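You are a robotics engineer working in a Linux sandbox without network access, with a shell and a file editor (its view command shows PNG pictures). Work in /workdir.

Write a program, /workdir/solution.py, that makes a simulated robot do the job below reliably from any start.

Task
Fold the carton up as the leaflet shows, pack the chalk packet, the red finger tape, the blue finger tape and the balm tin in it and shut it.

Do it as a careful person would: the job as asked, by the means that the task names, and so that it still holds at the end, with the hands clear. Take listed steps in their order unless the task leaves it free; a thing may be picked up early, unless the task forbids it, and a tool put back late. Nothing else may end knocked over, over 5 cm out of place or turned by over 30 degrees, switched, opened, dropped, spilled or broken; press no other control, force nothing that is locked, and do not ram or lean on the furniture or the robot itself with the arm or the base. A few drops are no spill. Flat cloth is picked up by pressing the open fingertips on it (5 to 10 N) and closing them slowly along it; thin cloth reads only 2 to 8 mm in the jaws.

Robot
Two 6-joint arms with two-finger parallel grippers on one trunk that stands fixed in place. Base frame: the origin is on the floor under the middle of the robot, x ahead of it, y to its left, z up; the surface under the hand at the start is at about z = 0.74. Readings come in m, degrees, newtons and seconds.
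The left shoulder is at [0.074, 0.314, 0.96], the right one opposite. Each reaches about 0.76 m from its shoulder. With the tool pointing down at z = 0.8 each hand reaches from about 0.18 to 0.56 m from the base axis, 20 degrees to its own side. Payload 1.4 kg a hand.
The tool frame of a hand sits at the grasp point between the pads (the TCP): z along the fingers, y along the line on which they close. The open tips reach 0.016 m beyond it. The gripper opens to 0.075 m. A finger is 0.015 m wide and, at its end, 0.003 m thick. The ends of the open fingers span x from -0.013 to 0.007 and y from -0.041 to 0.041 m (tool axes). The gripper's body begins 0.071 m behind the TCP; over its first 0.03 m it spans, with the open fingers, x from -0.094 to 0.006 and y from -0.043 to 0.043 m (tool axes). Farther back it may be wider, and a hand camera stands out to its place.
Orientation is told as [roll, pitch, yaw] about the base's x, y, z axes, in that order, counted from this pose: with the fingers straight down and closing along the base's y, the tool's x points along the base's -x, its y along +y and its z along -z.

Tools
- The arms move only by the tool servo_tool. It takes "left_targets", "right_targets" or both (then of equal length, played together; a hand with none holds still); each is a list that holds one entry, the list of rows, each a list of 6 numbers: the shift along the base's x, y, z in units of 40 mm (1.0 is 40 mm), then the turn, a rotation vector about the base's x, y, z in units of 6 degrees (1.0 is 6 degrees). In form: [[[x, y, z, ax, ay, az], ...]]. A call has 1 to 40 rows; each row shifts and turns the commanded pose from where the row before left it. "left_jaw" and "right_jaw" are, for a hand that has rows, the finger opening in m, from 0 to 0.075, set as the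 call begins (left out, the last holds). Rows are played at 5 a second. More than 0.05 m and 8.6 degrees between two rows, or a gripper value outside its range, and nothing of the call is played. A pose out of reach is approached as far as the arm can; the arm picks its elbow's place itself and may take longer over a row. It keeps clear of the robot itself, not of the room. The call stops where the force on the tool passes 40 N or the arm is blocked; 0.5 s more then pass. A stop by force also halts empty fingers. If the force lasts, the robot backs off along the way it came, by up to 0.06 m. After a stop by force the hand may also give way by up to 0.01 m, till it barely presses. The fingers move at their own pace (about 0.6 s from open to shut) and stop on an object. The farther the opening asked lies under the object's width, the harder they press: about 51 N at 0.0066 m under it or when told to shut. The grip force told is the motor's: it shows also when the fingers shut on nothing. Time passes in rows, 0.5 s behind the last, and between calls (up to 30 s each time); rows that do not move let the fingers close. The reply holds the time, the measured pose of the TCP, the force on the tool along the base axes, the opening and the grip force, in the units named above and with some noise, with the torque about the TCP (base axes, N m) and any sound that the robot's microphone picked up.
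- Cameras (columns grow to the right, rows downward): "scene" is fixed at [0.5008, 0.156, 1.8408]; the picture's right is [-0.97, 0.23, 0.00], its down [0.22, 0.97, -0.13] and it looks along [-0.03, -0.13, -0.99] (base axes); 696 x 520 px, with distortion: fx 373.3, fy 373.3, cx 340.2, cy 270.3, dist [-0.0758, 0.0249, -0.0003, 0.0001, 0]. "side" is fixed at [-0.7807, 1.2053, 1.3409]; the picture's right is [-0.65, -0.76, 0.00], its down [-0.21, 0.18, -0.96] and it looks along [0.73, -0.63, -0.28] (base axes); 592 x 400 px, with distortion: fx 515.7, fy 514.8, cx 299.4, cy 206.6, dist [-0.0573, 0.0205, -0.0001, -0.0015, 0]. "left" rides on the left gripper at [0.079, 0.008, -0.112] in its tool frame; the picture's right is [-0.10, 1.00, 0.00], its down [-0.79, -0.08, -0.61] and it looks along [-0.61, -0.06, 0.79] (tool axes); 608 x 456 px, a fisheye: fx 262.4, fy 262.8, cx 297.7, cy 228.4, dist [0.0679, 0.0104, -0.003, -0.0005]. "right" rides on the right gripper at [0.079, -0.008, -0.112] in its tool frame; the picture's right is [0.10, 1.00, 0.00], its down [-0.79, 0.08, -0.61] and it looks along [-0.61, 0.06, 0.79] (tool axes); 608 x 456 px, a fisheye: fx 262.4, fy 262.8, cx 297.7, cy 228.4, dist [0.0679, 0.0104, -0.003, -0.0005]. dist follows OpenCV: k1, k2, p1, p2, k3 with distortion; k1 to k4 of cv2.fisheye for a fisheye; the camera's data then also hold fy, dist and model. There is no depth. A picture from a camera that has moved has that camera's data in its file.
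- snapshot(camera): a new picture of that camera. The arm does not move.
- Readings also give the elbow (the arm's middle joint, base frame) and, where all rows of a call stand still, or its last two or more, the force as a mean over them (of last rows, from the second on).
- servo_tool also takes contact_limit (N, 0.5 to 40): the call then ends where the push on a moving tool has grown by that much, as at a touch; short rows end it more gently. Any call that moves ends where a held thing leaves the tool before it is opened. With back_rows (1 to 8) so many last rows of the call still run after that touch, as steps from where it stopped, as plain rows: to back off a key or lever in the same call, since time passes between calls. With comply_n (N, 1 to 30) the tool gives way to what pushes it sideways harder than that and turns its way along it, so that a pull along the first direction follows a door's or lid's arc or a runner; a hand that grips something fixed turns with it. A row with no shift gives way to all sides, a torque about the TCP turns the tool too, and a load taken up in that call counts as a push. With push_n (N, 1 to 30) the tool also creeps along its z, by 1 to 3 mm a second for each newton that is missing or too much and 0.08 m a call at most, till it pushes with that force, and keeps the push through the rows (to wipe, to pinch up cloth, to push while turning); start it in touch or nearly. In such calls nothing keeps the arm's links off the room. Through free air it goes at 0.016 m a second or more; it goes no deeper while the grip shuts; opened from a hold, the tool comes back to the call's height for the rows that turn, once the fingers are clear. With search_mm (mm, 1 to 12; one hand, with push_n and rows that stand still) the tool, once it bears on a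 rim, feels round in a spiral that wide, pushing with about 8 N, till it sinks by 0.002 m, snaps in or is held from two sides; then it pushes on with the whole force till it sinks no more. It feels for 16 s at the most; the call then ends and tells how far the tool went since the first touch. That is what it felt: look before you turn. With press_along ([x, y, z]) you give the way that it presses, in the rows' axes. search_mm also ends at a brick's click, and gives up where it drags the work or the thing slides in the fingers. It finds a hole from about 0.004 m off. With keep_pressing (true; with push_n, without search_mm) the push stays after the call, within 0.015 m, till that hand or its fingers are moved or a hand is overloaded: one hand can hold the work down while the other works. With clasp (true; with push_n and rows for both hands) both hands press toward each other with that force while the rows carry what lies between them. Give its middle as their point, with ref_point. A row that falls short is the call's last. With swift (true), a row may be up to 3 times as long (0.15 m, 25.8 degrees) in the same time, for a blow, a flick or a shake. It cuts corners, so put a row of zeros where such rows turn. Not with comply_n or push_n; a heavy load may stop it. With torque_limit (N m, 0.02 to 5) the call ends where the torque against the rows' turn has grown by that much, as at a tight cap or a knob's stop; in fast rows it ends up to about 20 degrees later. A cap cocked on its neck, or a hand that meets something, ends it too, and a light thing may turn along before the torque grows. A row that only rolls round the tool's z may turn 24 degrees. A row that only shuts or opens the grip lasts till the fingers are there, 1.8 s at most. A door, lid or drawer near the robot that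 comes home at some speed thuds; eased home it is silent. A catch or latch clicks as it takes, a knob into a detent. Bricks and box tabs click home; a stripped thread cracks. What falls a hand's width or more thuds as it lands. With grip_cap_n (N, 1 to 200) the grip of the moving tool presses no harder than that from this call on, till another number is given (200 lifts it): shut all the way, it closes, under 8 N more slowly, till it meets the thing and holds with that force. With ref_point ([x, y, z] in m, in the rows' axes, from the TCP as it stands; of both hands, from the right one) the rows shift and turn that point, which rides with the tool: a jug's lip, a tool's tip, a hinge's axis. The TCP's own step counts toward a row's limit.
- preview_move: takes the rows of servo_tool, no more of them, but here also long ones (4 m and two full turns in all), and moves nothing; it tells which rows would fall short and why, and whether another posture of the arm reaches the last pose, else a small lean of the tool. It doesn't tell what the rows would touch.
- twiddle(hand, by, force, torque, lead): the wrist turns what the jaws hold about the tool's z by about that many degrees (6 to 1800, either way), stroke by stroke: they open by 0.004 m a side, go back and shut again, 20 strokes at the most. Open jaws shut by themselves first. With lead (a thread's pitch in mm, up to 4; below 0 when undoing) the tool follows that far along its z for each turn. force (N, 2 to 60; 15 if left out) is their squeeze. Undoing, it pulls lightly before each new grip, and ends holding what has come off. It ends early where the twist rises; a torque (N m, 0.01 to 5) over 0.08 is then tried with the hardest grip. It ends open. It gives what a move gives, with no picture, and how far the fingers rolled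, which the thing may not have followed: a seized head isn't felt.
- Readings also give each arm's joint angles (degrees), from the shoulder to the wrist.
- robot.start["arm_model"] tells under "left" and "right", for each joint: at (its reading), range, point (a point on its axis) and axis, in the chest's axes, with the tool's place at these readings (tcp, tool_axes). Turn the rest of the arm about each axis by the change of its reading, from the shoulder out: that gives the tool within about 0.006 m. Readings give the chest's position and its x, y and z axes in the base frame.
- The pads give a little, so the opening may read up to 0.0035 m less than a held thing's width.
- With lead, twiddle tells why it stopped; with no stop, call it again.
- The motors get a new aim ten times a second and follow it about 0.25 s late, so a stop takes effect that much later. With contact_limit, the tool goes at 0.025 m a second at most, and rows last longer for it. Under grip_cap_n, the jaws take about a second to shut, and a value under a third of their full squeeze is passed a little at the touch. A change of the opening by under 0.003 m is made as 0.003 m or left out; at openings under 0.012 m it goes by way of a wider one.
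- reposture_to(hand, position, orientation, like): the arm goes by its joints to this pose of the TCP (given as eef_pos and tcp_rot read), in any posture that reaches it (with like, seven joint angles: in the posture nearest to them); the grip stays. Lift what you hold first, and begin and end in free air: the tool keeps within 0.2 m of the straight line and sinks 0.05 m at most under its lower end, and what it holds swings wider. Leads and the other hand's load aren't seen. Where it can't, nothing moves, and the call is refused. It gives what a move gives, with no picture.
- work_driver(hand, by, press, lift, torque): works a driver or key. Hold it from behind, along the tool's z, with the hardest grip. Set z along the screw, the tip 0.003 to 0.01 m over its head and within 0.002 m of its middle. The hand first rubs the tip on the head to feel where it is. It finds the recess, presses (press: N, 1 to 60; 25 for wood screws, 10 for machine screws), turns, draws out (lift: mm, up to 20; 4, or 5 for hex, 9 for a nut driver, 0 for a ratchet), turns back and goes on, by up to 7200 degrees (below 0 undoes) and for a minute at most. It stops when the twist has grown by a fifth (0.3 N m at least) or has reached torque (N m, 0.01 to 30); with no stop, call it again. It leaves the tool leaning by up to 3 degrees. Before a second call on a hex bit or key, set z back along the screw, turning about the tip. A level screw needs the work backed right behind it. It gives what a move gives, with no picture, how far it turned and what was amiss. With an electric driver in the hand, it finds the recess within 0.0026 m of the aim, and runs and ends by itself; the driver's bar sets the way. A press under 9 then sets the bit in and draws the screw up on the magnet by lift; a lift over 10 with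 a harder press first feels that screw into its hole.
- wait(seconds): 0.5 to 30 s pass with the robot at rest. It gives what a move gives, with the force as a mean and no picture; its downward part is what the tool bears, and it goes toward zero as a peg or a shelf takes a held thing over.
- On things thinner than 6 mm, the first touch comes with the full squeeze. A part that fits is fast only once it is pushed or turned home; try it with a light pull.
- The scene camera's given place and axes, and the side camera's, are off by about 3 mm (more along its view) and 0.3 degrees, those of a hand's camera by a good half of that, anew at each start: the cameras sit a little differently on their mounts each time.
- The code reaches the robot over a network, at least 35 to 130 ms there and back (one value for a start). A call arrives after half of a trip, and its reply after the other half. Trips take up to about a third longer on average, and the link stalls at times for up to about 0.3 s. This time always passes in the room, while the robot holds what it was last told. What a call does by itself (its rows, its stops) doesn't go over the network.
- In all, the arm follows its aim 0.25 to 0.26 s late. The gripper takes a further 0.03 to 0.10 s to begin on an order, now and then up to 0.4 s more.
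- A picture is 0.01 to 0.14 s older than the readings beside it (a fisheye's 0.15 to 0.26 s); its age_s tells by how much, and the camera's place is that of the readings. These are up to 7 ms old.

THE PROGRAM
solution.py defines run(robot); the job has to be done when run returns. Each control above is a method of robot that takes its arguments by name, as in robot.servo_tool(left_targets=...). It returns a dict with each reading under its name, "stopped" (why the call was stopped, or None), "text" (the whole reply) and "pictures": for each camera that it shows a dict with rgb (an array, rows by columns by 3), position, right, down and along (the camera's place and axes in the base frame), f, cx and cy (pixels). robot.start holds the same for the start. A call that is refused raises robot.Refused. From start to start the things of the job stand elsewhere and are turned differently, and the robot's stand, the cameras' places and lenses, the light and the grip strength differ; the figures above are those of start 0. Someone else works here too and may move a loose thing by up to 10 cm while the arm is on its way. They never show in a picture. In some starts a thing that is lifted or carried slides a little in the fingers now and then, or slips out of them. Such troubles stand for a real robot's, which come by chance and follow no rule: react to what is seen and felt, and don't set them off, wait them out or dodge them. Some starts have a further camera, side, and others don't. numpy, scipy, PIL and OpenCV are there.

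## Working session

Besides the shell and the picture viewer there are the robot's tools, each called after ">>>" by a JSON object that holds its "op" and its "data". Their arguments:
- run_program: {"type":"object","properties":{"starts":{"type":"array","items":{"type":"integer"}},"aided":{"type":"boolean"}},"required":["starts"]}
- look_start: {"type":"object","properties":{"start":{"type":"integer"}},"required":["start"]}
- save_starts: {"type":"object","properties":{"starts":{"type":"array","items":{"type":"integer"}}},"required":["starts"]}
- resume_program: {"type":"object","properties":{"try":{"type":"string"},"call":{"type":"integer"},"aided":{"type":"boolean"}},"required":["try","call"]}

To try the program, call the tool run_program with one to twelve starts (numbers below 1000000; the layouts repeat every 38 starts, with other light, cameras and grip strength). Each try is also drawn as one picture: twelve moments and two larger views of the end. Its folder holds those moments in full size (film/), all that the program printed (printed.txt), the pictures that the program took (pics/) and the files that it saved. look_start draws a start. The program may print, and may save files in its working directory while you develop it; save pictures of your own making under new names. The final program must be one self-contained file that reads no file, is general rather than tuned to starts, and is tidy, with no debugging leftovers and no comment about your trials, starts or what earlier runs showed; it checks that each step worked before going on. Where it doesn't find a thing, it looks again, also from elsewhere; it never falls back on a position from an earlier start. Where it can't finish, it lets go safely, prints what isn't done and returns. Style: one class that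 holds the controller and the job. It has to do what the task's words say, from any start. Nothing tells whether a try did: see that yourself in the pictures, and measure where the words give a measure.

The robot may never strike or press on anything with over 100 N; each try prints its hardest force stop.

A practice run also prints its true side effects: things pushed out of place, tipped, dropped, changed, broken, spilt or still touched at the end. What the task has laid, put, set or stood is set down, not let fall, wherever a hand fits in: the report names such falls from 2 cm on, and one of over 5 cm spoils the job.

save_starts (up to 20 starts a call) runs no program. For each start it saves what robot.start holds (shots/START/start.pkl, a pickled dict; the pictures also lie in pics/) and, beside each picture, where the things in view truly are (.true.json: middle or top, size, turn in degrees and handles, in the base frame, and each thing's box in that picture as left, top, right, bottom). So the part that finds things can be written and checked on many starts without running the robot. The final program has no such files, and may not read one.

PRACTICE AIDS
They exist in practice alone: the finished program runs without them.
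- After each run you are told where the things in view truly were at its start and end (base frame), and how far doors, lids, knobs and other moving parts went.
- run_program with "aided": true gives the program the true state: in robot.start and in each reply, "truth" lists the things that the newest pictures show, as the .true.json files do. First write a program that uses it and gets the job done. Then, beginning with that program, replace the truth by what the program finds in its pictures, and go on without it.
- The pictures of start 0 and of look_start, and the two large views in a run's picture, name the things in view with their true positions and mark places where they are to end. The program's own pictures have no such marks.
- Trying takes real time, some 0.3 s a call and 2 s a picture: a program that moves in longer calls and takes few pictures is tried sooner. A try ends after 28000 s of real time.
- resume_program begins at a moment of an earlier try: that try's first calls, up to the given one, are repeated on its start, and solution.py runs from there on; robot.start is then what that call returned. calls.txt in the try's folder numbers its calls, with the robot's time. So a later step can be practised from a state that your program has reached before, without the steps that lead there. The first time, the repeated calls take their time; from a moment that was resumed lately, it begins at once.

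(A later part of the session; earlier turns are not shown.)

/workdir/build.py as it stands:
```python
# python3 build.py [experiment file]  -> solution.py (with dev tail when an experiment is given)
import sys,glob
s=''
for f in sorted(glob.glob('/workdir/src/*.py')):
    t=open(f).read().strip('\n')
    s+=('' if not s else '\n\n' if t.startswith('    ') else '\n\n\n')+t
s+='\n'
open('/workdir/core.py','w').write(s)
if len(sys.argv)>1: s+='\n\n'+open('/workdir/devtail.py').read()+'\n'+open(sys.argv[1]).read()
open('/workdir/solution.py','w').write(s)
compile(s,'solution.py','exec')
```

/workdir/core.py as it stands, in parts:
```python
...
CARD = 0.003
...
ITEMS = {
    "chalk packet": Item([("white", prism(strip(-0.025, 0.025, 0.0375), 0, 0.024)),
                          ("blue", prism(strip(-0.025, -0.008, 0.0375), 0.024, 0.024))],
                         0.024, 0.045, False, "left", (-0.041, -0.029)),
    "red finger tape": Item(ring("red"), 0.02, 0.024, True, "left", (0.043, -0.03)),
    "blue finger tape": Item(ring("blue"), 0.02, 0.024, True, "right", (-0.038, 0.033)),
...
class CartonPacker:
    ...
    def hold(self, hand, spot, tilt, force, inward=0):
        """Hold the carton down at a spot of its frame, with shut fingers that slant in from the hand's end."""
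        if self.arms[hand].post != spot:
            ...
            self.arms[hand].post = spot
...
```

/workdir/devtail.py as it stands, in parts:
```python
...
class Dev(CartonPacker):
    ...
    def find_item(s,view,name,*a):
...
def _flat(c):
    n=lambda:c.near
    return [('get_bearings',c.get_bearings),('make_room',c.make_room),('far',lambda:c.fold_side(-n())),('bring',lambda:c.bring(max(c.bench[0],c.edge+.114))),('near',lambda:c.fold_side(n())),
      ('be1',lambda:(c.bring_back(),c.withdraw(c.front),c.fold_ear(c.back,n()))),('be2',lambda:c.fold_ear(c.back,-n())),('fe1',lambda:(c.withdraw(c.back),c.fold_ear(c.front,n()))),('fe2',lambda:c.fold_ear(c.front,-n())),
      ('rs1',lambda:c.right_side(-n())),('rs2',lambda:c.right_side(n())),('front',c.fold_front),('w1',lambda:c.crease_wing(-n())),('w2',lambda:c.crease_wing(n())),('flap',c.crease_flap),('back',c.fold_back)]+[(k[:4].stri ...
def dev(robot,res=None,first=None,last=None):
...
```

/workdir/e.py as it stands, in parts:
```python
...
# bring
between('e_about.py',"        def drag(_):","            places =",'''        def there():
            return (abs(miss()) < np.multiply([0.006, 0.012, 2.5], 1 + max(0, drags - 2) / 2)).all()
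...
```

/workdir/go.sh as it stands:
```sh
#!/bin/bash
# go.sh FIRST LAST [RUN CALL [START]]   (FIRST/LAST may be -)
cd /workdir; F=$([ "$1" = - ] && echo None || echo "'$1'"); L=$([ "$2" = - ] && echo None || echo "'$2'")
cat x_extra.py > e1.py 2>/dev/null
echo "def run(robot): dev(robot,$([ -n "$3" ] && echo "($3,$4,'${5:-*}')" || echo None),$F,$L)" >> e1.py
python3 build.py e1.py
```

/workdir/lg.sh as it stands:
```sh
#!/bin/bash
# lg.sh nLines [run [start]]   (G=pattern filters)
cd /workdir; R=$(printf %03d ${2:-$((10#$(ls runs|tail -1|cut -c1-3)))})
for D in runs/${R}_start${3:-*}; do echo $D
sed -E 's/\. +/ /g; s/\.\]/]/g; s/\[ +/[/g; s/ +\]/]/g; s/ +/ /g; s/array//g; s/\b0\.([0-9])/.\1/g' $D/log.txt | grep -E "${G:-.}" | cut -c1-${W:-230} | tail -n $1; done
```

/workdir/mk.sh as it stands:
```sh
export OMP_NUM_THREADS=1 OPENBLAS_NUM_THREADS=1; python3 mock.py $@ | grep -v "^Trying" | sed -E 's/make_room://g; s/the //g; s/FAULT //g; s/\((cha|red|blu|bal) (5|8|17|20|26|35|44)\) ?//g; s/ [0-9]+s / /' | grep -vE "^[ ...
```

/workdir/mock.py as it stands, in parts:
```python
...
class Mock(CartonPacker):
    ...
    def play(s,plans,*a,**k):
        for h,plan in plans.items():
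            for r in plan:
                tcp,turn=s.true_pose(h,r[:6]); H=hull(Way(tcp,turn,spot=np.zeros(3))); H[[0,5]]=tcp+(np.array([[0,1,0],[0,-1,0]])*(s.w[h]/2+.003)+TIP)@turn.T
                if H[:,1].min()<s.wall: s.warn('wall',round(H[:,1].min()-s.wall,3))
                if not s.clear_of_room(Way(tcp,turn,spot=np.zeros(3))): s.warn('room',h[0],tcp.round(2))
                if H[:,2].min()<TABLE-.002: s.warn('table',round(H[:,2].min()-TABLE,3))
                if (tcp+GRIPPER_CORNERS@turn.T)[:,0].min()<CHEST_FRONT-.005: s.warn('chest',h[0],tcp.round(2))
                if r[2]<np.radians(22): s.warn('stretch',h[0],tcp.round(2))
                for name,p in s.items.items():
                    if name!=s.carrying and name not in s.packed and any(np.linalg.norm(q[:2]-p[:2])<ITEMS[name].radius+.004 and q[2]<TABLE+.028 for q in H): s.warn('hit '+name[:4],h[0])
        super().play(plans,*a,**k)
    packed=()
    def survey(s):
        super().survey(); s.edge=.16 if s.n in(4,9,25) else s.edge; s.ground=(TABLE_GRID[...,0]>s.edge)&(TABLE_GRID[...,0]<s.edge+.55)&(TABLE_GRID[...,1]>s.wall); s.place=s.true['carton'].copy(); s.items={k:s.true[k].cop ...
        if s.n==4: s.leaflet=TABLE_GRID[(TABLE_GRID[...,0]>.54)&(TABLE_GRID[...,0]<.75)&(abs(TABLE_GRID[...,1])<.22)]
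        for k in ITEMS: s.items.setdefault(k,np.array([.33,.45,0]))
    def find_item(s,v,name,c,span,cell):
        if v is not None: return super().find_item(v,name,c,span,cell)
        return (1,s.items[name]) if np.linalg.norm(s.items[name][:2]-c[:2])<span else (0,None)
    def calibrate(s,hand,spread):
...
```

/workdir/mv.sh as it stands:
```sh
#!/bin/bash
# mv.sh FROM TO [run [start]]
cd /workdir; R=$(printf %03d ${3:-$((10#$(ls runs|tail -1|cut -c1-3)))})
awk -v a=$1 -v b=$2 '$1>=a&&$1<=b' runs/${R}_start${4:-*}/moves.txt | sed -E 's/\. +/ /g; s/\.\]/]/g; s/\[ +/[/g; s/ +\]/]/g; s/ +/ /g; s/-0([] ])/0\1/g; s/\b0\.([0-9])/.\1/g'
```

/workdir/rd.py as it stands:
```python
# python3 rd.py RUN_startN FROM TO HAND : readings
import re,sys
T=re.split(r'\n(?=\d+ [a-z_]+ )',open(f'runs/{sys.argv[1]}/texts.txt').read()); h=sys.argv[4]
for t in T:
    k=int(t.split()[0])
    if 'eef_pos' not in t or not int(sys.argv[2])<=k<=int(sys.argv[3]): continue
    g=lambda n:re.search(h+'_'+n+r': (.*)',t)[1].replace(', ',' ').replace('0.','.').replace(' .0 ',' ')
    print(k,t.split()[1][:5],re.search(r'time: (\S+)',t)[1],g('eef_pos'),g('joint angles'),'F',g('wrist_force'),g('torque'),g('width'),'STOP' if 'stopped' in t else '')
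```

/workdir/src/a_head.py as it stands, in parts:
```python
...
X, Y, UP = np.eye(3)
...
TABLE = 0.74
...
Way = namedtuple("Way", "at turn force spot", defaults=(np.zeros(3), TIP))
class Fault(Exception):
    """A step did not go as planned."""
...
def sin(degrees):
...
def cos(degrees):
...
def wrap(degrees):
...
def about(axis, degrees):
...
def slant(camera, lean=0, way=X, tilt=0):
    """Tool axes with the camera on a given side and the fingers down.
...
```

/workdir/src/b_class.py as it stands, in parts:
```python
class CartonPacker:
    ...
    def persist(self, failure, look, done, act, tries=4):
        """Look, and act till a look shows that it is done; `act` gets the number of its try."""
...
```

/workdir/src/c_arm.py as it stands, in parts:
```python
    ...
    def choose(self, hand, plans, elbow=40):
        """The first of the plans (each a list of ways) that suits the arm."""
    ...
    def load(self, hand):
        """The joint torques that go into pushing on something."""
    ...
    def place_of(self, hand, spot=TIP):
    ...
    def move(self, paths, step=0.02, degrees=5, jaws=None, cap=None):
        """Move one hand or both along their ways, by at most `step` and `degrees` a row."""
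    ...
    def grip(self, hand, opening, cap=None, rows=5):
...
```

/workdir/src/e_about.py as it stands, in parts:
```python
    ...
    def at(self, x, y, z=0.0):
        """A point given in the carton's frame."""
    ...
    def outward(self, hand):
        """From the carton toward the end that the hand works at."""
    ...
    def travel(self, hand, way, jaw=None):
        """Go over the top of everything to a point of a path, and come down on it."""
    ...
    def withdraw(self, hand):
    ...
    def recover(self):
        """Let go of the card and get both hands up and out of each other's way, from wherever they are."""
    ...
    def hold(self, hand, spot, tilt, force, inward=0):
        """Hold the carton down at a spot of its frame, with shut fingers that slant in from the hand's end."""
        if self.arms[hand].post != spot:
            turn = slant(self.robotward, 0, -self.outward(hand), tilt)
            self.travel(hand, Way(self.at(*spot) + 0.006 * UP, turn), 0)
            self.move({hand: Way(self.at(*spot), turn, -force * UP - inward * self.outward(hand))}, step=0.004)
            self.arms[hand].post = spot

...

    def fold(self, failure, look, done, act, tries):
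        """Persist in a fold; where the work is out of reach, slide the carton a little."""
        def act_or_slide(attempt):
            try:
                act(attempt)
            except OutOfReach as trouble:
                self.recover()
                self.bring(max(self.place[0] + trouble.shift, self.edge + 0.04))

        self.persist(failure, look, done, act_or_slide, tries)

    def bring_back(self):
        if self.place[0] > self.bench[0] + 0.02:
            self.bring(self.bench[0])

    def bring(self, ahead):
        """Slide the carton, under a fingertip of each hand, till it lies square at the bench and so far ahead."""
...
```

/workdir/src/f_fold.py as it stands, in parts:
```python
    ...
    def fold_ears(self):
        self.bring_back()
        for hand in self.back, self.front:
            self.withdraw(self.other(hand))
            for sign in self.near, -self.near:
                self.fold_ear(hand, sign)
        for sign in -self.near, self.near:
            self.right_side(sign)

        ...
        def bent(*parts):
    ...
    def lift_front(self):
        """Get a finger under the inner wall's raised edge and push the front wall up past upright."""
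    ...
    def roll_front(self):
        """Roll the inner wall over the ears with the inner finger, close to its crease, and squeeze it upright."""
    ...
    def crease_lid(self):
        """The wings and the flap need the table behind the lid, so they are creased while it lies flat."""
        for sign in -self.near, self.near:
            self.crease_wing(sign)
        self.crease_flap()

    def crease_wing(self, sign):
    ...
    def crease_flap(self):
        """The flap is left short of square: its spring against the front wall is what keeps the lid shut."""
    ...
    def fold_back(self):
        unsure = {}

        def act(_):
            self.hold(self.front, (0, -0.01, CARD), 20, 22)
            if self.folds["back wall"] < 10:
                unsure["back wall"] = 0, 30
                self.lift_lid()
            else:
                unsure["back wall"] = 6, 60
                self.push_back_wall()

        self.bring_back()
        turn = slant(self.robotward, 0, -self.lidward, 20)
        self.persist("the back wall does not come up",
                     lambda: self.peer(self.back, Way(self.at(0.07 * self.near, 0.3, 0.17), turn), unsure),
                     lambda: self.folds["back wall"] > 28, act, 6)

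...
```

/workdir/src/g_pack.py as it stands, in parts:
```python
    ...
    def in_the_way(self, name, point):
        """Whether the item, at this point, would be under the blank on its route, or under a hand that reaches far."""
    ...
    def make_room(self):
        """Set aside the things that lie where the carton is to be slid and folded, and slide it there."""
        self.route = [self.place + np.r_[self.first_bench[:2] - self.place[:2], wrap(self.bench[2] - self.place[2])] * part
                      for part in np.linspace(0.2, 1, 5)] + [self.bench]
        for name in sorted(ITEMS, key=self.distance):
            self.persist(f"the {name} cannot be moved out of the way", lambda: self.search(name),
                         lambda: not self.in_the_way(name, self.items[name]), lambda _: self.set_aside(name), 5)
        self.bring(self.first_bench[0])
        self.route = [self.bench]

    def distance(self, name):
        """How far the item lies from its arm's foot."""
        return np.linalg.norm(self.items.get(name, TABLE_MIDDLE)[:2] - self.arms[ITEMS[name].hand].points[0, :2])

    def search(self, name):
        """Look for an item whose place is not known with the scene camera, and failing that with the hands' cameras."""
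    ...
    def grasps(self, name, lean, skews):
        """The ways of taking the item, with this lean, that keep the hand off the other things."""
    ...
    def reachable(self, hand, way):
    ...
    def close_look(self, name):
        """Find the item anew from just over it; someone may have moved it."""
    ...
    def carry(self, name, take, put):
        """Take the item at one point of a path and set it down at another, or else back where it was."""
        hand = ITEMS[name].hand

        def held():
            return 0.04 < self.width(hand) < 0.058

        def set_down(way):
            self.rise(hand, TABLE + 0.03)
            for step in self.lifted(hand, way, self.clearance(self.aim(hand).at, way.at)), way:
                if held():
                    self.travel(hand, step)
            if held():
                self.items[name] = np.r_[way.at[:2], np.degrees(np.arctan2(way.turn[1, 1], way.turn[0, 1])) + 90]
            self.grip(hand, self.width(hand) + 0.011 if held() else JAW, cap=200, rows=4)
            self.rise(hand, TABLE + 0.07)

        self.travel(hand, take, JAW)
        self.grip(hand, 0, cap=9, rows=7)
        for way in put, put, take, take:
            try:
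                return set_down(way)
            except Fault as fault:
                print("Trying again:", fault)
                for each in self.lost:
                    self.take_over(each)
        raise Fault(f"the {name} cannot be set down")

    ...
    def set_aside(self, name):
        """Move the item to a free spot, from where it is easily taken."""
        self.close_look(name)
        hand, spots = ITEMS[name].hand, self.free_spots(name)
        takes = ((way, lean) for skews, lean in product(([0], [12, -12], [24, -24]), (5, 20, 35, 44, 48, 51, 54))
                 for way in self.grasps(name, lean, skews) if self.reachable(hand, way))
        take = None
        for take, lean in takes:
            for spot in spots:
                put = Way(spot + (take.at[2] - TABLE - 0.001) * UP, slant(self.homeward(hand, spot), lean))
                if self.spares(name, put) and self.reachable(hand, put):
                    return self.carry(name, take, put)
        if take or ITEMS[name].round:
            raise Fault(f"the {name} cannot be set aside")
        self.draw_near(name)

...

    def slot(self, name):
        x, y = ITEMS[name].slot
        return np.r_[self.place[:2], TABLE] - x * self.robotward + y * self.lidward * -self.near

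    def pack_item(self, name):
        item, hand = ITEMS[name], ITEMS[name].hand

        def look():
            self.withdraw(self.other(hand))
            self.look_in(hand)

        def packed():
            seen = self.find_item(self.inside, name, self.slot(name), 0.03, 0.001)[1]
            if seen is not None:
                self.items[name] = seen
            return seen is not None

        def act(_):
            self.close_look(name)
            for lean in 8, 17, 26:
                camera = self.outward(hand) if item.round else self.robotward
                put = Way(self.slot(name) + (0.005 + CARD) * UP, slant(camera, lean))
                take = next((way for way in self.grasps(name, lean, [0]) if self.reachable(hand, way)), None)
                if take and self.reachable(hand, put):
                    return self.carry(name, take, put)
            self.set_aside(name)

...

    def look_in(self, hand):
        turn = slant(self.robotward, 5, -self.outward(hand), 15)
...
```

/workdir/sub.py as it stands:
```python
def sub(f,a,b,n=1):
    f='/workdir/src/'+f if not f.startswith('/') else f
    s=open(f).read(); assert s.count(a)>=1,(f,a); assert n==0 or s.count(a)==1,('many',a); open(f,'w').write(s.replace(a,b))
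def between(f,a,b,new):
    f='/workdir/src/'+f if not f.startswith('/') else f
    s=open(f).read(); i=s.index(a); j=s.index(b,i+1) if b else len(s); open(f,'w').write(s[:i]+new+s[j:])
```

```bash
cd /workdir && cat > ed.py <<'E'
from sub import *
between('g_pack.py','    def slot(','    def look_in','''    def packed(self, name):
        x, y = (about(UP, -self.place[2]) @ np.r_[self.items[name][:2] - self.place[:2], 0])[:2]
        return abs(x) < 0.08 and abs(y) < 0.065

    def gap(self, name, points):
        """How far the points lie from the item."""
        item, place = ITEMS[name], self.items[name]
        offsets = abs((points - np.r_[place[:2], TABLE]) @ about(UP, place[2]))[:, :2]
        if item.round:
            return np.linalg.norm(offsets, axis=1) - item.radius
        return np.linalg.norm((offsets - item.solids[0][1].max(0)[:2]).clip(0), axis=1)

    def slot(self, name):
        """The item's own place in the carton, or the nearest one where it and the fingers have room."""
        grid = np.array([ITEMS[name].slot, *product(np.linspace(-0.052, 0.052, 27), np.linspace(-0.04, 0.04, 21))])
        spots = self.at(0, 0) - grid @ [self.robotward, self.near * self.lidward]
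        cost = np.linalg.norm(grid - grid[0], axis=1)
        for other in filter(self.packed, set(self.items) - {name}):
            for along, room in (0, 0.031), (0.031, 0.01), (-0.031, 0.01):
                cost += 30 * (room - self.gap(other, spots + along * self.robotward)).clip(0)
        return spots[cost.argmin()]

    def pack_item(self, name):
        item, hand, seen_in = ITEMS[name], ITEMS[name].hand, False

        def look():
            nonlocal seen_in
            self.withdraw(self.other(hand))
            self.look_in(hand)
            seen = self.find_item(self.inside, name, self.slot(name), 0.03, 0.001)[1]
            if seen is None:
                self.close_look(name)
            else:
                self.items[name] = seen

        def act(_):
            for lean, swerve in product((8, 17, 26), (0, 25) if item.round else (0,)):
                camera = self.outward(hand) * cos(swerve) + self.robotward * sin(swerve) if item.round else self.robotward
                put = Way(self.slot(name) + (0.005 + CARD) * UP, slant(camera, lean))
                take = next((way for way in self.grasps(name, lean, [0]) if self.reachable(hand, way)), None)
                if take and self.reachable(hand, put):
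                    return self.carry(name, take, put)
            self.set_aside(name)

        self.persist(f"the {name} does not get into the carton", look, lambda: self.packed(name), act, 8)

''')
sub('g_pack.py','''        item, hand, seen_in = ITEMS[name], ITEMS[name].hand, False
''','''        item, hand = ITEMS[name], ITEMS[name].hand
''')
sub('g_pack.py','''            nonlocal seen_in
''','')
sub('g_pack.py','''        self.grip(hand, 0, cap=9, rows=7)
''','''        if self.place_of(hand)[2] > take.at[2] + 0.008:
            raise Fault(f"a finger has come down on the {name}")
        self.grip(hand, 0, cap=9, rows=7)
''')
sub('g_pack.py','''        self.close_look(name)
        hand, spots''','''        hand, spots''')
between('g_pack.py','            self.persist(f"the {name} cannot be moved out','        self.bring(self.first','''            self.clear_away(name)
''')
sub('g_pack.py','''    def distance(self, name):''','''    def clear_away(self, name):
        def look():
            self.search(name)
            if self.in_the_way(name, self.items[name]):
                self.close_look(name)

        self.persist(f"the {name} cannot be moved out of the way", look,
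                     lambda: not self.in_the_way(name, self.items[name]), lambda _: self.set_aside(name), 5)

    def distance(self, name):''')
between('e_about.py','    def fold(self','    def bring_back','''    def fold(self, failure, look, done, act, tries):
        """Persist in a fold; slide the carton where it has strayed, or where the work is out of reach."""
        def act_or_slide(attempt):
            ahead = np.clip(self.place[0], self.first_bench[0], self.bench[0] + 0.05)
            if (abs(np.r_[self.place[:2] - [ahead, self.bench[1]], wrap(self.place[2] - self.bench[2])]) > [0.04, 0.035, 9]).any():
                return self.bring(ahead)
            try:
                act(attempt)
            except OutOfReach as trouble:
                self.recover()
                self.bring(max(self.place[0] + trouble.shift, self.edge + 0.04))

        self.persist(failure, look, done, act_or_slide, tries)

''')
E
python3 ed.py && python3 build.py && ./go.sh front front 92 807 194
```

```text
(no output)
```

>>> {"op": "resume_program", "data": {"try": "runs/092_start194", "call": 807, "aided": true}}

```text
start 194: the program ran to its end; ended at 1291 s after 360 calls; force stops 1, the hardest at 40 N; side effects: none; picture: runs/098_start194/film.png
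truly, at the start (base frame, m): carton middle [0.32, 0.058, 0.741], turned -21.0 degrees; chalk packet middle [0.251, 0.404, 0.752], turned 102.0 degrees; carton inside top [0.321, 0.059, 0.743], turned -21.0 degrees; finger tape middle [0.37, 0.428, 0.75], turned -145.0 degrees; finger tape middle [0.35, -0.219, 0.75], turned 111.0 degrees; balm tin middle [0.452, -0.323, 0.75], turned 29.0 degrees; carton left lid wing middle [0.294, 0.294, 0.741], turned to 0.0 degrees (shut 90.0, open 0.0); carton lid middle [0.396, 0.251, 0.741], turned to 0.0 degrees (shut 90.0, open 0.0); carton left back ear middle [0.246, 0.2, 0.741], turned to 0.0 degrees (shut 90.0, open 0.0); carton back wall middle [0.359, 0.156, 0.741], turned to -0.0 degrees (shut 90.0, open 0.0); carton front wall middle [0.282, -0.041, 0.741], turned to -0.0 degrees (shut 90.0, open 0.0); carton wall top middle [0.271, -0.067, 0.741], turned to -0.0 degrees (shut 90.0, open 0.0); carton inner wall middle [0.261, -0.093, 0.741], turned to 0.0 degrees (shut 90.0, open 0.0); carton lid flap middle [0.431, 0.34, 0.741], turned to 0.0 degrees (shut 90.0, open 0.0); carton left front ear middle [0.168, 0.002, 0.741], turned to -0.0 degrees (shut 90.0, open 0.0); carton left side middle [0.207, 0.102, 0.741], turned to 0.0 degrees (shut 90.0, open 0.0)
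truly, at the end (base frame, m): carton middle [0.396, -0.057, 0.742], turned -1.0 degrees; chalk packet middle [0.341, 0.521, 0.752], turned -141.0 degrees; carton inside top [0.396, -0.056, 0.743], turned -1.0 degrees; finger tape middle [0.37, 0.428, 0.75], turned -145.0 degrees; finger tape middle [0.343, -0.314, 0.75], turned 91.0 degrees; balm tin middle [0.452, -0.323, 0.75], turned 29.0 degrees; carton wall top middle [0.395, -0.136, 0.791], turned to 90.1 degrees (shut 90.0, open 0.0); carton front wall middle [0.395, -0.139, 0.766], turned to 89.4 degrees (shut 90.0, open 0.0); carton inner wall middle [0.395, -0.132, 0.766], turned to 89.0 degrees (shut 90.0, open 0.0); carton left front ear middle [0.328, -0.134, 0.765], turned to 89.6 degrees (shut 90.0, open 0.0); carton right front ear middle [0.462, -0.137, 0.766], turned to 89.6 degrees (shut 90.0, open 0.0); carton left side middle [0.301, -0.056, 0.766], turned to 91.5 degrees (shut 90.0, open 0.0); carton right side middle [0.493, -0.059, 0.766], turned to 89.4 degrees (shut 90.0, open 0.0); carton lid flap middle [0.402, 0.246, 0.742], turned to 0.0 degrees (shut 90.0, open 0.0); carton left back ear middle [0.329, 0.025, 0.765], turned to 84.7 degrees (shut 90.0, open 0.0); carton right back ear middle [0.467, 0.02, 0.766], turned to 89.1 degrees (shut 90.0, open 0.0)
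truly, parts that move: carton left lid wing turns from 90 (shut) to 0 (open) degrees: 0 at the start, 0 to 0.1 on the way, 0.1 at the end; carton lid turns from 90 (shut) to 0 (open) degrees: 0 at the start, 0 to 0.1 on the way, -0 at the end; carton left back ear turns from 90 (shut) to 0 (open) degrees: 0 at the start, -69.3 to 163 on the way, 84.7 at the end; carton back wall turns from 90 (shut) to 0 (open) degrees: -0 at the start, -0 to 3.3 on the way, -0 at the end; carton front wall turns from 90 (shut) to 0 (open) degrees: -0 at the start, -0.1 to 91.6 on the way, 89.4 at the end; carton wall top turns from 90 (shut) to 0 (open) degrees: -0 at the start, -0 to 97.8 on the way, 90.1 at the end; carton inner wall turns from 90 (shut) to 0 (open) degrees: 0 at the start, -0.2 to 110.4 on the way, 89 at the end; carton lid flap turns from 90 (shut) to 0 (open) degrees: 0 at the start, 0 to 0.1 on the way, 0 at the end
Trying again: stopped in row 7 (right hand): the force on the tool passed its limit at 40 N (the readings are from after the stop); the commanded pose is now the measured one
Trying again: the inner wall does not go over the ears
```

```bash
cd /workdir && python3 sm.py 98; python3 pn.py "098_*"; ./lg.sh 60 98 | cut -c1-200
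```

```text
194:|fr@807 P <819 FAULT Stopped('stopped in row 7 (right hand): force on tool > 0 P 10/4 P 17/10 P 24/17 L 21/46,72/19 R <980 FAULT Fault('inner wall does not go over ears') [('act_or_sl> 57/52,53/19 R 88,64/108 T 88,64/106 R 88,56/102 T ♪ |end@1166
194 front  none
194 front  r 0.0 -0.2/74 0.2/74 0.7/72 0.5/72 1.0/71 0.8/69 1.0/60 -> 10/4
194 front  r 10.0 -0.4/75 0.1/75 1.0/75 1.0/71 1.1/71 0.8/68 0.8/66 0.5/54 -> 17/10
194 front  r 17.0 -0.6/75 0.1/75 1.1/75 1.0/71 1.0/65 1.0/65 0.8/63 0.5/58 0.4/51 -> 24/17
runs/098_start194
807 foot .540 bench [.395 -.055 0] [.375 -.055 0]
807 #### fold_front t=856 real=0
812 ri [.392 -.056] 358.9 q=.73 e=[-.7 1.6 -.1] lbe=78/85
812 > start_fold right .0 11.0
819 !! STOP stopped in row 7 (right hand): the force on the tool passed its limit at 40 N (the readings are from after the stop); the commanded pose is now the measured one
819 !! FAULT Stopped('stopped in row 7 (right hand): the force on the tool passed its limit at 40 N (the readings are from after the stop); the commanded pose is now the measured one') [('act_or_slide
834 ri [.392 -.056] 358.7 q=.78 e=[-.4 1.4 -.3] iw=0/0 ls=98/92 lbe=78/85
840 > start_fold right .0 12.0
868 ri [.391 -.056] 359.0 q=.74 e=[-1.2 1.5 -0] wt=0/6 iw=10/4 lbe=78/85
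868 > start_fold right 10.063 13.0
898 ri [.392 -.057] 358.7 q=.73 e=[-.3 -0 -.3] wt=0/8 iw=17/10 rfe=91/83 lbe=79/85
898 > start_fold right 17.034 14.0
929 ri [.391 -.056] 359.0 q=.72 e=[-.9 1.5 -0] wt=0/8 iw=24/17 rfe=91/83 lbe=79/85
937 > lift_front
952 ri [.391 -.057] 358.8 q=.64 e=[-1.5 .9 -.2] fw=21/46 wt=0/10 iw=72/19 rs=92/86 ls=97/92 lbe=79/85
952 > roll_front
980 !! FAULT Fault('the inner wall does not go over the ears') [('act_or_slide', 1077), ('act', 1363), ('f', 1931), ('roll_front', 1415)] 
994 ri [.392 -.056] 358.8 q=.76 e=[-.1 .7 -.2] fw=57/52 wt=0/37 iw=53/19 ls=98/92 lbe=78/85
1000 > roll_front
1028 !! STOP stopped in row 5 (right hand): the held thing left the tool; the commanded pose is now the measured one
1032 !! STOP stopped in row 1 (right hand): the held thing left the tool; the commanded pose is now the measured one
1047 ri [.394 -.057] 358.6 q=.79 e=[1.6 -.3 -.4] fw=88/90 iw=64/108 ls=97/92 lbe=79/85
1047 > press_wall_top
1081 ri [.394 -.057] 358.4 q=.85 e=[1.4 -.2 -.6] fw=88/90 iw=64/106 ls=98/92 lbe=78/85
1087 > roll_front
1113 !! STOP stopped in row 4 (right hand): the held thing left the tool; the commanded pose is now the measured one
1117 !! STOP stopped in row 1 (right hand): the held thing left the tool; the commanded pose is now the measured one
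1132 ri [.393 -.058] 358.5 q=.80 e=[1.2 -.3 -.5] fw=88/90 iw=56/102 ls=97/92 lbe=78/85
1132 > press_wall_top
1143 SOUND heard: click, click
1166 ri [.393 -.058] 358.4 q=.72 e=[1.2 -.2 -.6] ls=97/92 lbe=79/85
1166 #### end t=1291 real=422
1167 truth {'iw': 89, 'bw': 0, 'wt': 90, 'lbe': 85, 'ls': 92, 'fw': 89, 'rfe': 90, 'l': 0, 'lw': 0, 'lfe': 90, 'f': 0, 'rw': 0, 'rbe': 89, 'rs': 89}
```

```bash
cd /workdir && cat > an.py <<'E'
# python3 an.py RUN_startN FROM TO part,part : true angles at each saved view
import sys,glob,pickle
for f in sorted(glob.glob(f'runs/{sys.argv[1]}/p*.pkl')):
    k=int(f[-10:-6])
    if int(sys.argv[2])<=k<=int(sys.argv[3]):
        d=pickle.load(open(f,'rb')); seen={t['name'][7:].replace('lid flap','flap').replace('lid wing','wing'):t['now'] for t in d['truth'] if 'now' in t}
        print(k,*[f"{''.join(w[0] for w in p.split())}={v:.0f}" for p,v in seen.items() if any(x in p for x in sys.argv[4].split(','))])
E
python3 an.py 098_start194 930 1170 "wall top,inner,front,side"; ./mv.sh 1000 1160 98; python3 rd.py 098_start194 812 822 right; for s in 57 63 74; do python3 an.py 092_start$s 900 1100 "wall top,inner,front,side"; done
```

```text
952 iw=19 wt=10 ls=92 fw=46 lfe=92 rs=86 rfe=91
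994 iw=19 wt=37 fw=52 lfe=90 rfe=91 ls=92 rs=87
1047 wt=70 ls=92 fw=90 iw=108 lfe=90 rs=90 rfe=90
1081 wt=70 fw=90 iw=106 lfe=90 rfe=90 ls=92 rs=90
1132 wt=77 ls=92 fw=90 iw=102 lfe=90 rs=89 rfe=90
1166 wt=90 fw=89 iw=89 lfe=90 rfe=90 ls=92 rs=89
1000 l [-8 8 8] err [1.6 -2.3 5.5] dr [0 0 0] F [0 0 -24] w .0 g 30.4
1002 r [-3 -123 118] err [-1.8 -1.8 .2] dr [0 1 0] F [0 0 0] w 74.5 g .0
1004 r [0 -151 161] err [-.3 -.6 .3] dr [-1 0 0] F [0 0 1] w 36.5 g .0
1006 r [-2 -150 63] err [-1.6 0 -1.2] dr [0 -1 1] F [0 0 1] w 36.5 g .0
1008 r [-2 -99 67] err [-1.8 1.5 2.8] dr [0 1 0] F [0 1 0] w 36.5 g .1
1010 r [-1 -81 69] err [-1.3 -1.3 4.5] dr [1 1 0] F [1 3 -2] w 36.5 g .0
1012 r [-2 -67 67] err [-1.9 -.7 3.4] dr [1 1 0] F [0 3 -2] w 36.5 g .1
1014 r [-1 -59 67] err [-1 -2.6 3.3] dr [0 1 -1] F [0 3 -2] w 36.5 g .0
1016 r [0 -60 52] err [.6 5.6 -7.1] dr [0 -1 1] F [0 0 -10] w 27.9 g 1.6
1018 r [1 -61 49] err [.8 4.1 -9.5] dr [-1 -1 0] F [0 2 -10] w 27.7 g 1.1
1020 r [2 -64 44] err [1.8 .7 -12.1] dr [-2 0 0] F [0 -3 -8] w 25.3 g 2.7
1022 r [1 -58 35] err [1 .8 -8.8] dr [0 0 0] F [0 -2 -10] w 25.3 g 2.8
1024 r [-1 -58 23] err [-.5 .2 -13.3] dr [-1 0 0] F [0 -2 -7] w 25.1 g 1.8
1026 r [-1 -57 13] err [-.9 .6 -13.5] dr [0 0 0] F [0 -1 -8] w 25.2 g 1.8
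1030 r [-3 -75 11] err [-3.1 3.1 -8.5] dr [2 1 0] F [0 -1 -6] w 14.8 g 20.5
1034 r [-2 -77 11] err [-2 .9 -4.8] dr [0 0 0] F [0 0 -6] w 8.4 g 52.1
1035 r [-2 -77 11] err [-1.9 .7 -4.9] dr [0 0 0] F [0 0 -6] w 8.4 g 52.6
1037 r [-3 -78 11] err [-2.6 .2 -1.3] dr [0 0 0] F [0 0 1] w 8.4 g 52.1
1038 r [-1 -78 10] err [-1.1 -.3 -2.1] dr [0 0 0] F [0 0 1] w 30.4 g .0
1039 r [-1 -79 8] err [-1.4 -.9 -4.1] dr [0 0 0] F [0 0 3] w 60.3 g .1
1041 r [-3 -81 96] err [-2.8 -2.5 -3.8] dr [-1 1 0] F [0 0 2] w 60.3 g .0
1045 r [-2 -120 91] err [-1.7 .1 1] dr [0 1 0] F [1 0 -1] w 75.0 g .1
1049 l [-20 14 83] err [-8.1 3 -9] dr [0 2 0] F [0 1 1] w .0 g 30.8
1052 l [-114 394 142] err [.1 -1.1 2.3] dr [0 0 1] F [0 0 -1] w .0 g 30.9
1054 r [-41 -80 80] err [-1.5 -1.5 .5] dr [0 0 -1] F [0 0 0] w .0 g 44.0
1056 r [-40 -78 60] err [.5 .6 0] dr [0 0 0] F [0 0 1] w .0 g 44.8
1058 r [-39 -77 56] err [.5 1.3 2.8] dr [0 0 0] F [0 0 -8] w .0 g 44.5
1060 r [-38 -76 57] err [1.6 2.2 3.9] dr [0 0 0] F [0 0 -18] w .0 g 44.8
1062 r [-40 -77 55] err [.1 1 1.6] dr [0 0 0] F [0 0 -27] w .0 g 44.5
1064 r [-39 -78 80] err [.5 -.3 .6] dr [0 1 0] F [0 0 -1] w .0 g 44.0
1066 r [38 -79 80] err [-1.6 -.5 1] dr [0 0 0] F [0 0 0] w .0 g 44.1
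1068 r [40 -77 62] err [.6 .6 1.7] dr [0 0 0] F [0 0 -1] w .0 g 44.5
1070 r [40 -77 56] err [.4 .8 2.6] dr [0 0 0] F [0 0 -8] w .0 g 44.4
1072 r [42 -75 57] err [2.4 2.5 4.1] dr [0 0 0] F [0 0 -18] w .0 g 44.3
1074 r [41 -76 56] err [1 1.6 2.6] dr [0 0 0] F [0 0 -28] w .0 g 44.0
1077 r [39 -79 78] err [-1.2 -1.4 -1.7] dr [-1 1 0] F [0 0 0] w .0 g 44.1
1079 r [2 -120 90] err [1.5 .2 .1] dr [0 0 0] F [0 0 -1] w 74.9 g .0
1083 l [-10 8 97] err [.3 -1.7 5.4] dr [0 0 0] F [0 0 0] w .0 g 30.9
1085 l [-10 7 13] err [.3 -2.8 3.9] dr [0 0 0] F [0 0 0] w .0 g 30.6
1087 l [-10 8 9] err [-.1 -2.4 5.6] dr [0 0 0] F [0 0 -23] w .0 g 30.9
1089 r [-1 -150 122] err [-1.5 -.4 -.2] dr [-1 0 0] F [0 0 1] w 37.0 g .1
1091 r [-1 -150 63] err [-.8 .4 -1.5] dr [0 0 0] F [0 0 1] w 37.0 g .0
1093 r [-1 -97 64] err [-.7 3 -.4] dr [1 0 0] F [0 0 0] w 37.0 g .1
1095 r [1 -79 65] err [.8 1.2 .7] dr [1 0 0] F [0 1 -1] w 37.0 g .0
1097 r [-1 -66 64] err [-1.3 0 -.4] dr [0 1 0] F [0 0 -1] w 37.0 g .1
1099 r [0 -57 63] err [-.4 -1.3 -.7] dr [0 0 0] F [0 1 0] w 37.0 g .1
1101 r [1 -64 51] err [1.2 1.1 -7.6] dr [-1 0 1] F [0 1 -10] w 28.1 g 1.6
1103 r [1 -64 51] err [1.4 1.7 -7.8] dr [-1 0 0] F [0 3 -12] w 28.1 g 1.3
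1105 r [2 -64 49] err [2.4 .4 -7.2] dr [-1 0 0] F [0 -2 -10] w 25.6 g 2.8
1107 r [2 -63 25] err [1.5 -4.2 -18.9] dr [-3 0 0] F [-1 -2 -6] w 25.3 g 2.3
1109 r [-3 -63 14] err [-2.7 -5.3 -22] dr [-3 0 0] F [0 -2 -4] w 25.3 g 1.8
1111 r [-3 -62 5] err [-3.1 -4.2 -21.2] dr [-2 0 0] F [0 -2 -4] w 25.2 g 1.3
1115 r [-4 -80 4] err [-4 -1.8 -15.7] dr [0 1 0] F [0 0 -1] w 16.0 g .5
1119 r [-3 -79 4] err [-2.9 -.4 -12] dr [0 0 0] F [0 -1 -2] w 8.4 g 56.1
1120 r [-3 -78 4] err [-2.9 .1 -12.1] dr [0 0 0] F [0 -1 -2] w 8.4 g 55.9
1122 r [-4 -78 3] err [-3.9 -.2 -8.7] dr [0 0 0] F [0 0 5] w 8.4 g 56.4
1123 r [-4 -86 4] err [-4.4 -7.6 -8] dr [-2 0 0] F [0 1 4] w 30.2 g .0
1124 r [-4 -85 5] err [-4.5 -6.5 -7] dr [-2 1 0] F [0 1 4] w 60.2 g .0
1126 r [0 -83 98] err [-.4 -4.6 -2.3] dr [-1 0 0] F [0 1 1] w 60.2 g .1
1130 r [-4 -121 91] err [-3.7 -.6 .6] dr [0 0 0] F [0 0 -1] w 75.0 g .0
1134 l [-16 14 82] err [-6.6 2.8 -9.5] dr [0 1 0] F [0 1 1] w .0 g 31.2
1137 l [-113 396 142] err [.7 .2 2.4] dr [0 0 1] F [0 0 -2] w .0 g 31.5
1139 r [-41 -79 80] err [-.9 -1 1] dr [0 1 0] F [0 0 0] w .0 g 43.7
1141 r [-41 -79 61] err [-1.2 -.4 1] dr [0 0 0] F [0 0 0] w .0 g 43.6
1143 r [-41 -77 55] err [-.6 1.2 1.5] dr [0 0 0] F [0 0 -8] w .0 g 43.8
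1145 r [-39 -76 55] err [.6 2.2 1.7] dr [1 0 0] F [0 0 -17] w .0 g 43.6
1147 r [-41 -77 53] err [-1 1.5 -.2] dr [0 0 0] F [0 0 -27] w .0 g 44.0
1149 r [-42 -79 79] err [-2.1 -.9 -.4] dr [0 0 0] F [0 0 0] w .0 g 43.4
1151 r [38 -78 81] err [-2.3 -.2 1.4] dr [0 0 0] F [0 0 0] w .0 g 43.6
1153 r [40 -77 62] err [.4 1.1 2.3] dr [0 0 0] F [0 0 -1] w .0 g 43.1
1155 r [38 -77 53] err [-2.1 .7 .2] dr [0 0 0] F [0 0 -7] w .0 g 43.0
1157 r [40 -76 55] err [-.4 1.8 1.7] dr [0 0 0] F [0 0 -17] w .0 g 43.9
1159 r [39 -76 54] err [-1.3 1.7 .6] dr [0 0 0] F [-1 -1 -27] w .0 g 43.3
815 servo 864.0 [.3621 -.201 .8315] [14.8 24.4 109.7 43.0 88.4 18.0] F [-3.9 -.4 .1] [-.03 -.06 .0] .0746 
817 servo 866.6 [.3627 -.2021 .7619] [14.6 33.6 114.4 28.9 88.1 17.7] F [-.3 1.4 .8] [-.04 .03 -.02] .0746 
819 servo 868.6 [.3633 -.2022 .7569] [14.6 34.3 114.7 27.7 88.3 17.7] F [-.4 1.8 5.6] [-.16 .04 .02] .0745 STOP
821 servo 871.5 [.3634 -.202 .8858] [14.6 19.3 103.3 54.0 88.3 17.6] F [-.2 -.2 -2.2] [-.01 -.03 -.02] .0746 
822 repos 872.4 [.3627 -.2025 .8877] [14.5 19.2 103.0 54.7 88.3 17.6] F [.5 -.5 -2.4] [.01 -.03 .0] .0746 
902 iw=22 wt=5 rs=84 fw=45 rfe=89 ls=88 lfe=89
943 wt=70 fw=90 iw=109 rs=90 rfe=90 ls=88 lfe=90
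981 wt=76 fw=90 iw=103 rs=90 rfe=90 ls=89 lfe=90
1019 wt=80 fw=90 rs=90 iw=99 rfe=90 ls=89 lfe=90
1057 wt=80 fw=90 iw=99 rs=90 rfe=90 ls=89 lfe=90
1095 wt=80 fw=90 rs=90 iw=99 ls=89 rfe=90 lfe=90
914 wt=3 fw=-0 iw=6 rfe=88 lfe=80
943 wt=4 fw=-0 iw=12 rfe=88 lfe=80
972 iw=19 wt=5 fw=-0 rfe=92 lfe=80
995 iw=21 wt=7 rs=92 fw=45 ls=85 rfe=92 lfe=90
1036 wt=78 fw=90 iw=101 rs=92 rfe=90 ls=89 lfe=90
1074 wt=81 fw=90 iw=98 rs=92 rfe=90 ls=89 lfe=90
916 wt=4 fw=-0 iw=7 lfe=85 rfe=88
945 iw=14 wt=5 fw=-0 lfe=85 rfe=88
968 iw=16 wt=7 fw=46 ls=79 rs=88 lfe=88 rfe=88
1009 wt=80 fw=90 iw=99 ls=90 rs=90 lfe=90 rfe=90
1047 wt=82 fw=90 iw=97 ls=90 rs=90 rfe=90 lfe=90
1081 wt=90 fw=89 iw=89 lfe=90 rfe=90 ls=90 rs=90
1086 wt=90 fw=89 iw=89 lfe=90 rfe=90 ls=90 rs=90
```

```bash
cd /workdir && cat > ed.py <<'E'
from sub import *
between('f_fold.py','''                unsure.update({"front wall": (0, 100), "inner wall": (0, 120)})''','''                    self.folds.update({"front wall": 90, "wall top": 70''','''                flat = bent("front wall") < 20
                unsure.update({"front wall": (0, 100), "inner wall": (0, bent("inner wall") + 12 if flat else 120)})
                self.hold(self.back, (0.01 * self.near, 0.01, CARD), 18, 22)
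                if flat:
                    self.lift_front()
                    self.folds["front wall"] = 45
                else:
                    self.roll_front()
''')
E
python3 ed.py && python3 build.py && ./mk.sh
```

```text
0: TypeError("'tuple' object is not callable")[('persist', 458), ('look', 1730), ('slot', 1719)]
1: TypeError("'tuple' object is not callable")[('persist', 458), ('look', 1730), ('slot', 1719)]
2: TypeError("'tuple' object is not callable")[('persist', 458), ('look', 1730), ('slot', 1719)]
3: TypeError("'tuple' object is not callable")[('persist', 458), ('look', 1730), ('slot', 1719)]
4: TypeError("'tuple' object is not callable")[('persist', 458), ('look', 1730), ('slot', 1719)]
5: [sides 0.414] TypeError("'tuple' object is not callable")[('persist', 458), ('look', 1730), ('slot', 1719)]
6: TypeError("'tuple' object is not callable")[('persist', 458), ('look', 1730), ('slot', 1719)]
7: TypeError("'tuple' object is not callable")[('persist', 458), ('look', 1730), ('slot', 1719)]
8: TypeError("'tuple' object is not callable")[('persist', 458), ('look', 1730), ('slot', 1719)]
9: TypeError("'tuple' object is not callable")[('persist', 458), ('look', 1730), ('slot', 1719)]
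10: TypeError("'tuple' object is not callable")[('persist', 458), ('look', 1730), ('slot', 1719)]
11: [sides 0.469] [e_lid 0.462] crease_lid:left hand cannot reach [ 0.471 -0.141  0.749] ['act', 'hold', 'travel'] GAVE UP flap does not stay up
12: [sides 0.414] TypeError("'tuple' object is not callable")[('persist', 458), ('look', 1730), ('slot', 1719)]
13: TypeError("'tuple' object is not callable")[('persist', 458), ('look', 1730), ('slot', 1719)]
14: TypeError("'tuple' object is not callable")[('persist', 458), ('look', 1730), ('slot', 1719)]
15: TypeError("'tuple' object is not callable")[('persist', 458), ('look', 1730), ('slot', 1719)]
16: TypeError("'tuple' object is not callable")[('persist', 458), ('look', 1730), ('slot', 1719)]
17: get_bearings:chest l [0.27 0.02 0.96] TypeError("'tuple' object is not callable")[('persist', 458), ('look', 1730), ('slot', 1719)]
18: TypeError("'tuple' object is not callable")[('persist', 458), ('look', 1730), ('slot', 1719)]
19: [sides 0.464] [e_lid 0.459] crease_lid:left hand cannot reach [ 0.467 -0.149  0.749] ['act', 'hold', 'travel'] GAVE UP flap does not stay up
20: get_bearings:chest l [0.23 0.48 1.02] [sides 0.419] TypeError("'tuple' object is not callable")[('persist', 458), ('look', 1730), ('slot', 1719)]
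21: TypeError("'tuple' object is not callable")[('persist', 458), ('look', 1730), ('slot', 1719)]
22: TypeError("'tuple' object is not callable")[('persist', 458), ('look', 1730), ('slot', 1719)]
23: TypeError("'tuple' object is not callable")[('persist', 458), ('look', 1730), ('slot', 1719)]
24: TypeError("'tuple' object is not callable")[('persist', 458), ('look', 1730), ('slot', 1719)]
25: [_ears 0.380] TypeError("'tuple' object is not callable")[('persist', 458), ('look', 1730), ('slot', 1719)]
26: TypeError("'tuple' object is not callable")[('persist', 458), ('look', 1730), ('slot', 1719)]
27: TypeError("'tuple' object is not callable")[('persist', 458), ('look', 1730), ('slot', 1719)]
28: TypeError("'tuple' object is not callable")[('persist', 458), ('look', 1730), ('slot', 1719)]
29: TypeError("'tuple' object is not callable")[('persist', 458), ('look', 1730), ('slot', 1719)]
30: TypeError("'tuple' object is not callable")[('persist', 458), ('look', 1730), ('slot', 1719)]
31: [sides 0.414] TypeError("'tuple' object is not callable")[('persist', 458), ('look', 1730), ('slot', 1719)]
32: TypeError("'tuple' object is not callable")[('persist', 458), ('look', 1730), ('slot', 1719)]
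33: TypeError("'tuple' object is not callable")[('persist', 458), ('look', 1730), ('slot', 1719)]
34: [sides 0.469] [e_lid 0.448] [e_lid 0.462] crease_lid:left hand cannot reach [ 0.46  -0.147  0.749] ['act', 'hold', 'travel'] GAVE UP flap does not stay up
35: TypeError("'tuple' object is not callable")[('persist', 458), ('look', 1730), ('slot', 1719)]
36: TypeError("'tuple' object is not callable")[('persist', 458), ('look', 1730), ('slot', 1719)]
37: [sides 0.464] [e_lid 0.446] [e_lid 0.458] crease_lid:left hand cannot reach [ 0.459 -0.114  0.749] ['act', 'hold', 'travel'] GAVE UP lid's right wing does not stay up
```

```bash
cd /workdir && grep -n "s.packed\|packed=" mock.py | cut -c1-80; sed -i 's/s\.packed/s.inbox/g; s/    packed=()/    inbox=()/' mock.py && cat > ed.py <<'E'
from sub import *
between('e_about.py','''            turn = slant(self.robotward, 0, -self.outward(hand), tilt)
            self.travel(hand, Way(self.at(*spot) + 0.006''','''            self.arms[hand].post = spot''','''            turns = (slant(self.robotward, lean, -self.outward(hand), tilt) for lean in (0, 10, 20))
            way, = self.choose(hand, ([Way(self.at(*spot), turn, -force * UP - inward * self.outward(hand))]
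                                      for turn in turns), elbow=30)
            self.travel(hand, Way(way.at + 0.006 * UP, way.turn), 0)
            self.move({hand: way}, step=0.004)
''')
sub('f_fold.py','''            self.crease_wing(sign)
''','''            self.crease_wing(sign)
        self.bring_back()
''')
sub('f_fold.py','''        self.bring_back()
        turn = slant(self.robotward, 0, -self.lidward, 20)''','''        turn = slant(self.robotward, 0, -self.lidward, 20)''')
sub('/workdir/devtail.py',"('flap',c.crease_flap)","('flap',lambda:(c.bring_back(),c.crease_flap()))")
E
python3 ed.py && python3 build.py && ./mk.sh | sed 's/\[sides 0.41.\] //' | grep -vE "^[0-9]+: $"
```

```text
51:                    if name!=s.carrying and name not in s.packed and any(np.l
53:    packed=()
70:        if np.linalg.norm(put.at[:2]-s.place[:2])<.07: s.packed=(*s.packed,na
5: (blu 51) 
11: [sides 0.469] [e_lid 0.462] 
17: get_bearings:chest l [0.27 0.02 0.96] 
19: [sides 0.464] [e_lid 0.459] (draw) (draw) (bal 48) 
20: get_bearings:chest l [0.23 0.48 1.02] 
25: [_ears 0.380] 
26: (cha 51) 
31: (blu 48) 
32: (cha 48) 
34: [sides 0.469] [e_lid 0.448] [e_lid 0.462] 
37: [sides 0.464] [e_lid 0.446] [e_lid 0.458] 
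```

```bash
cd /workdir && > x_extra.py; ./go.sh - -
```

```text
(no output)
```

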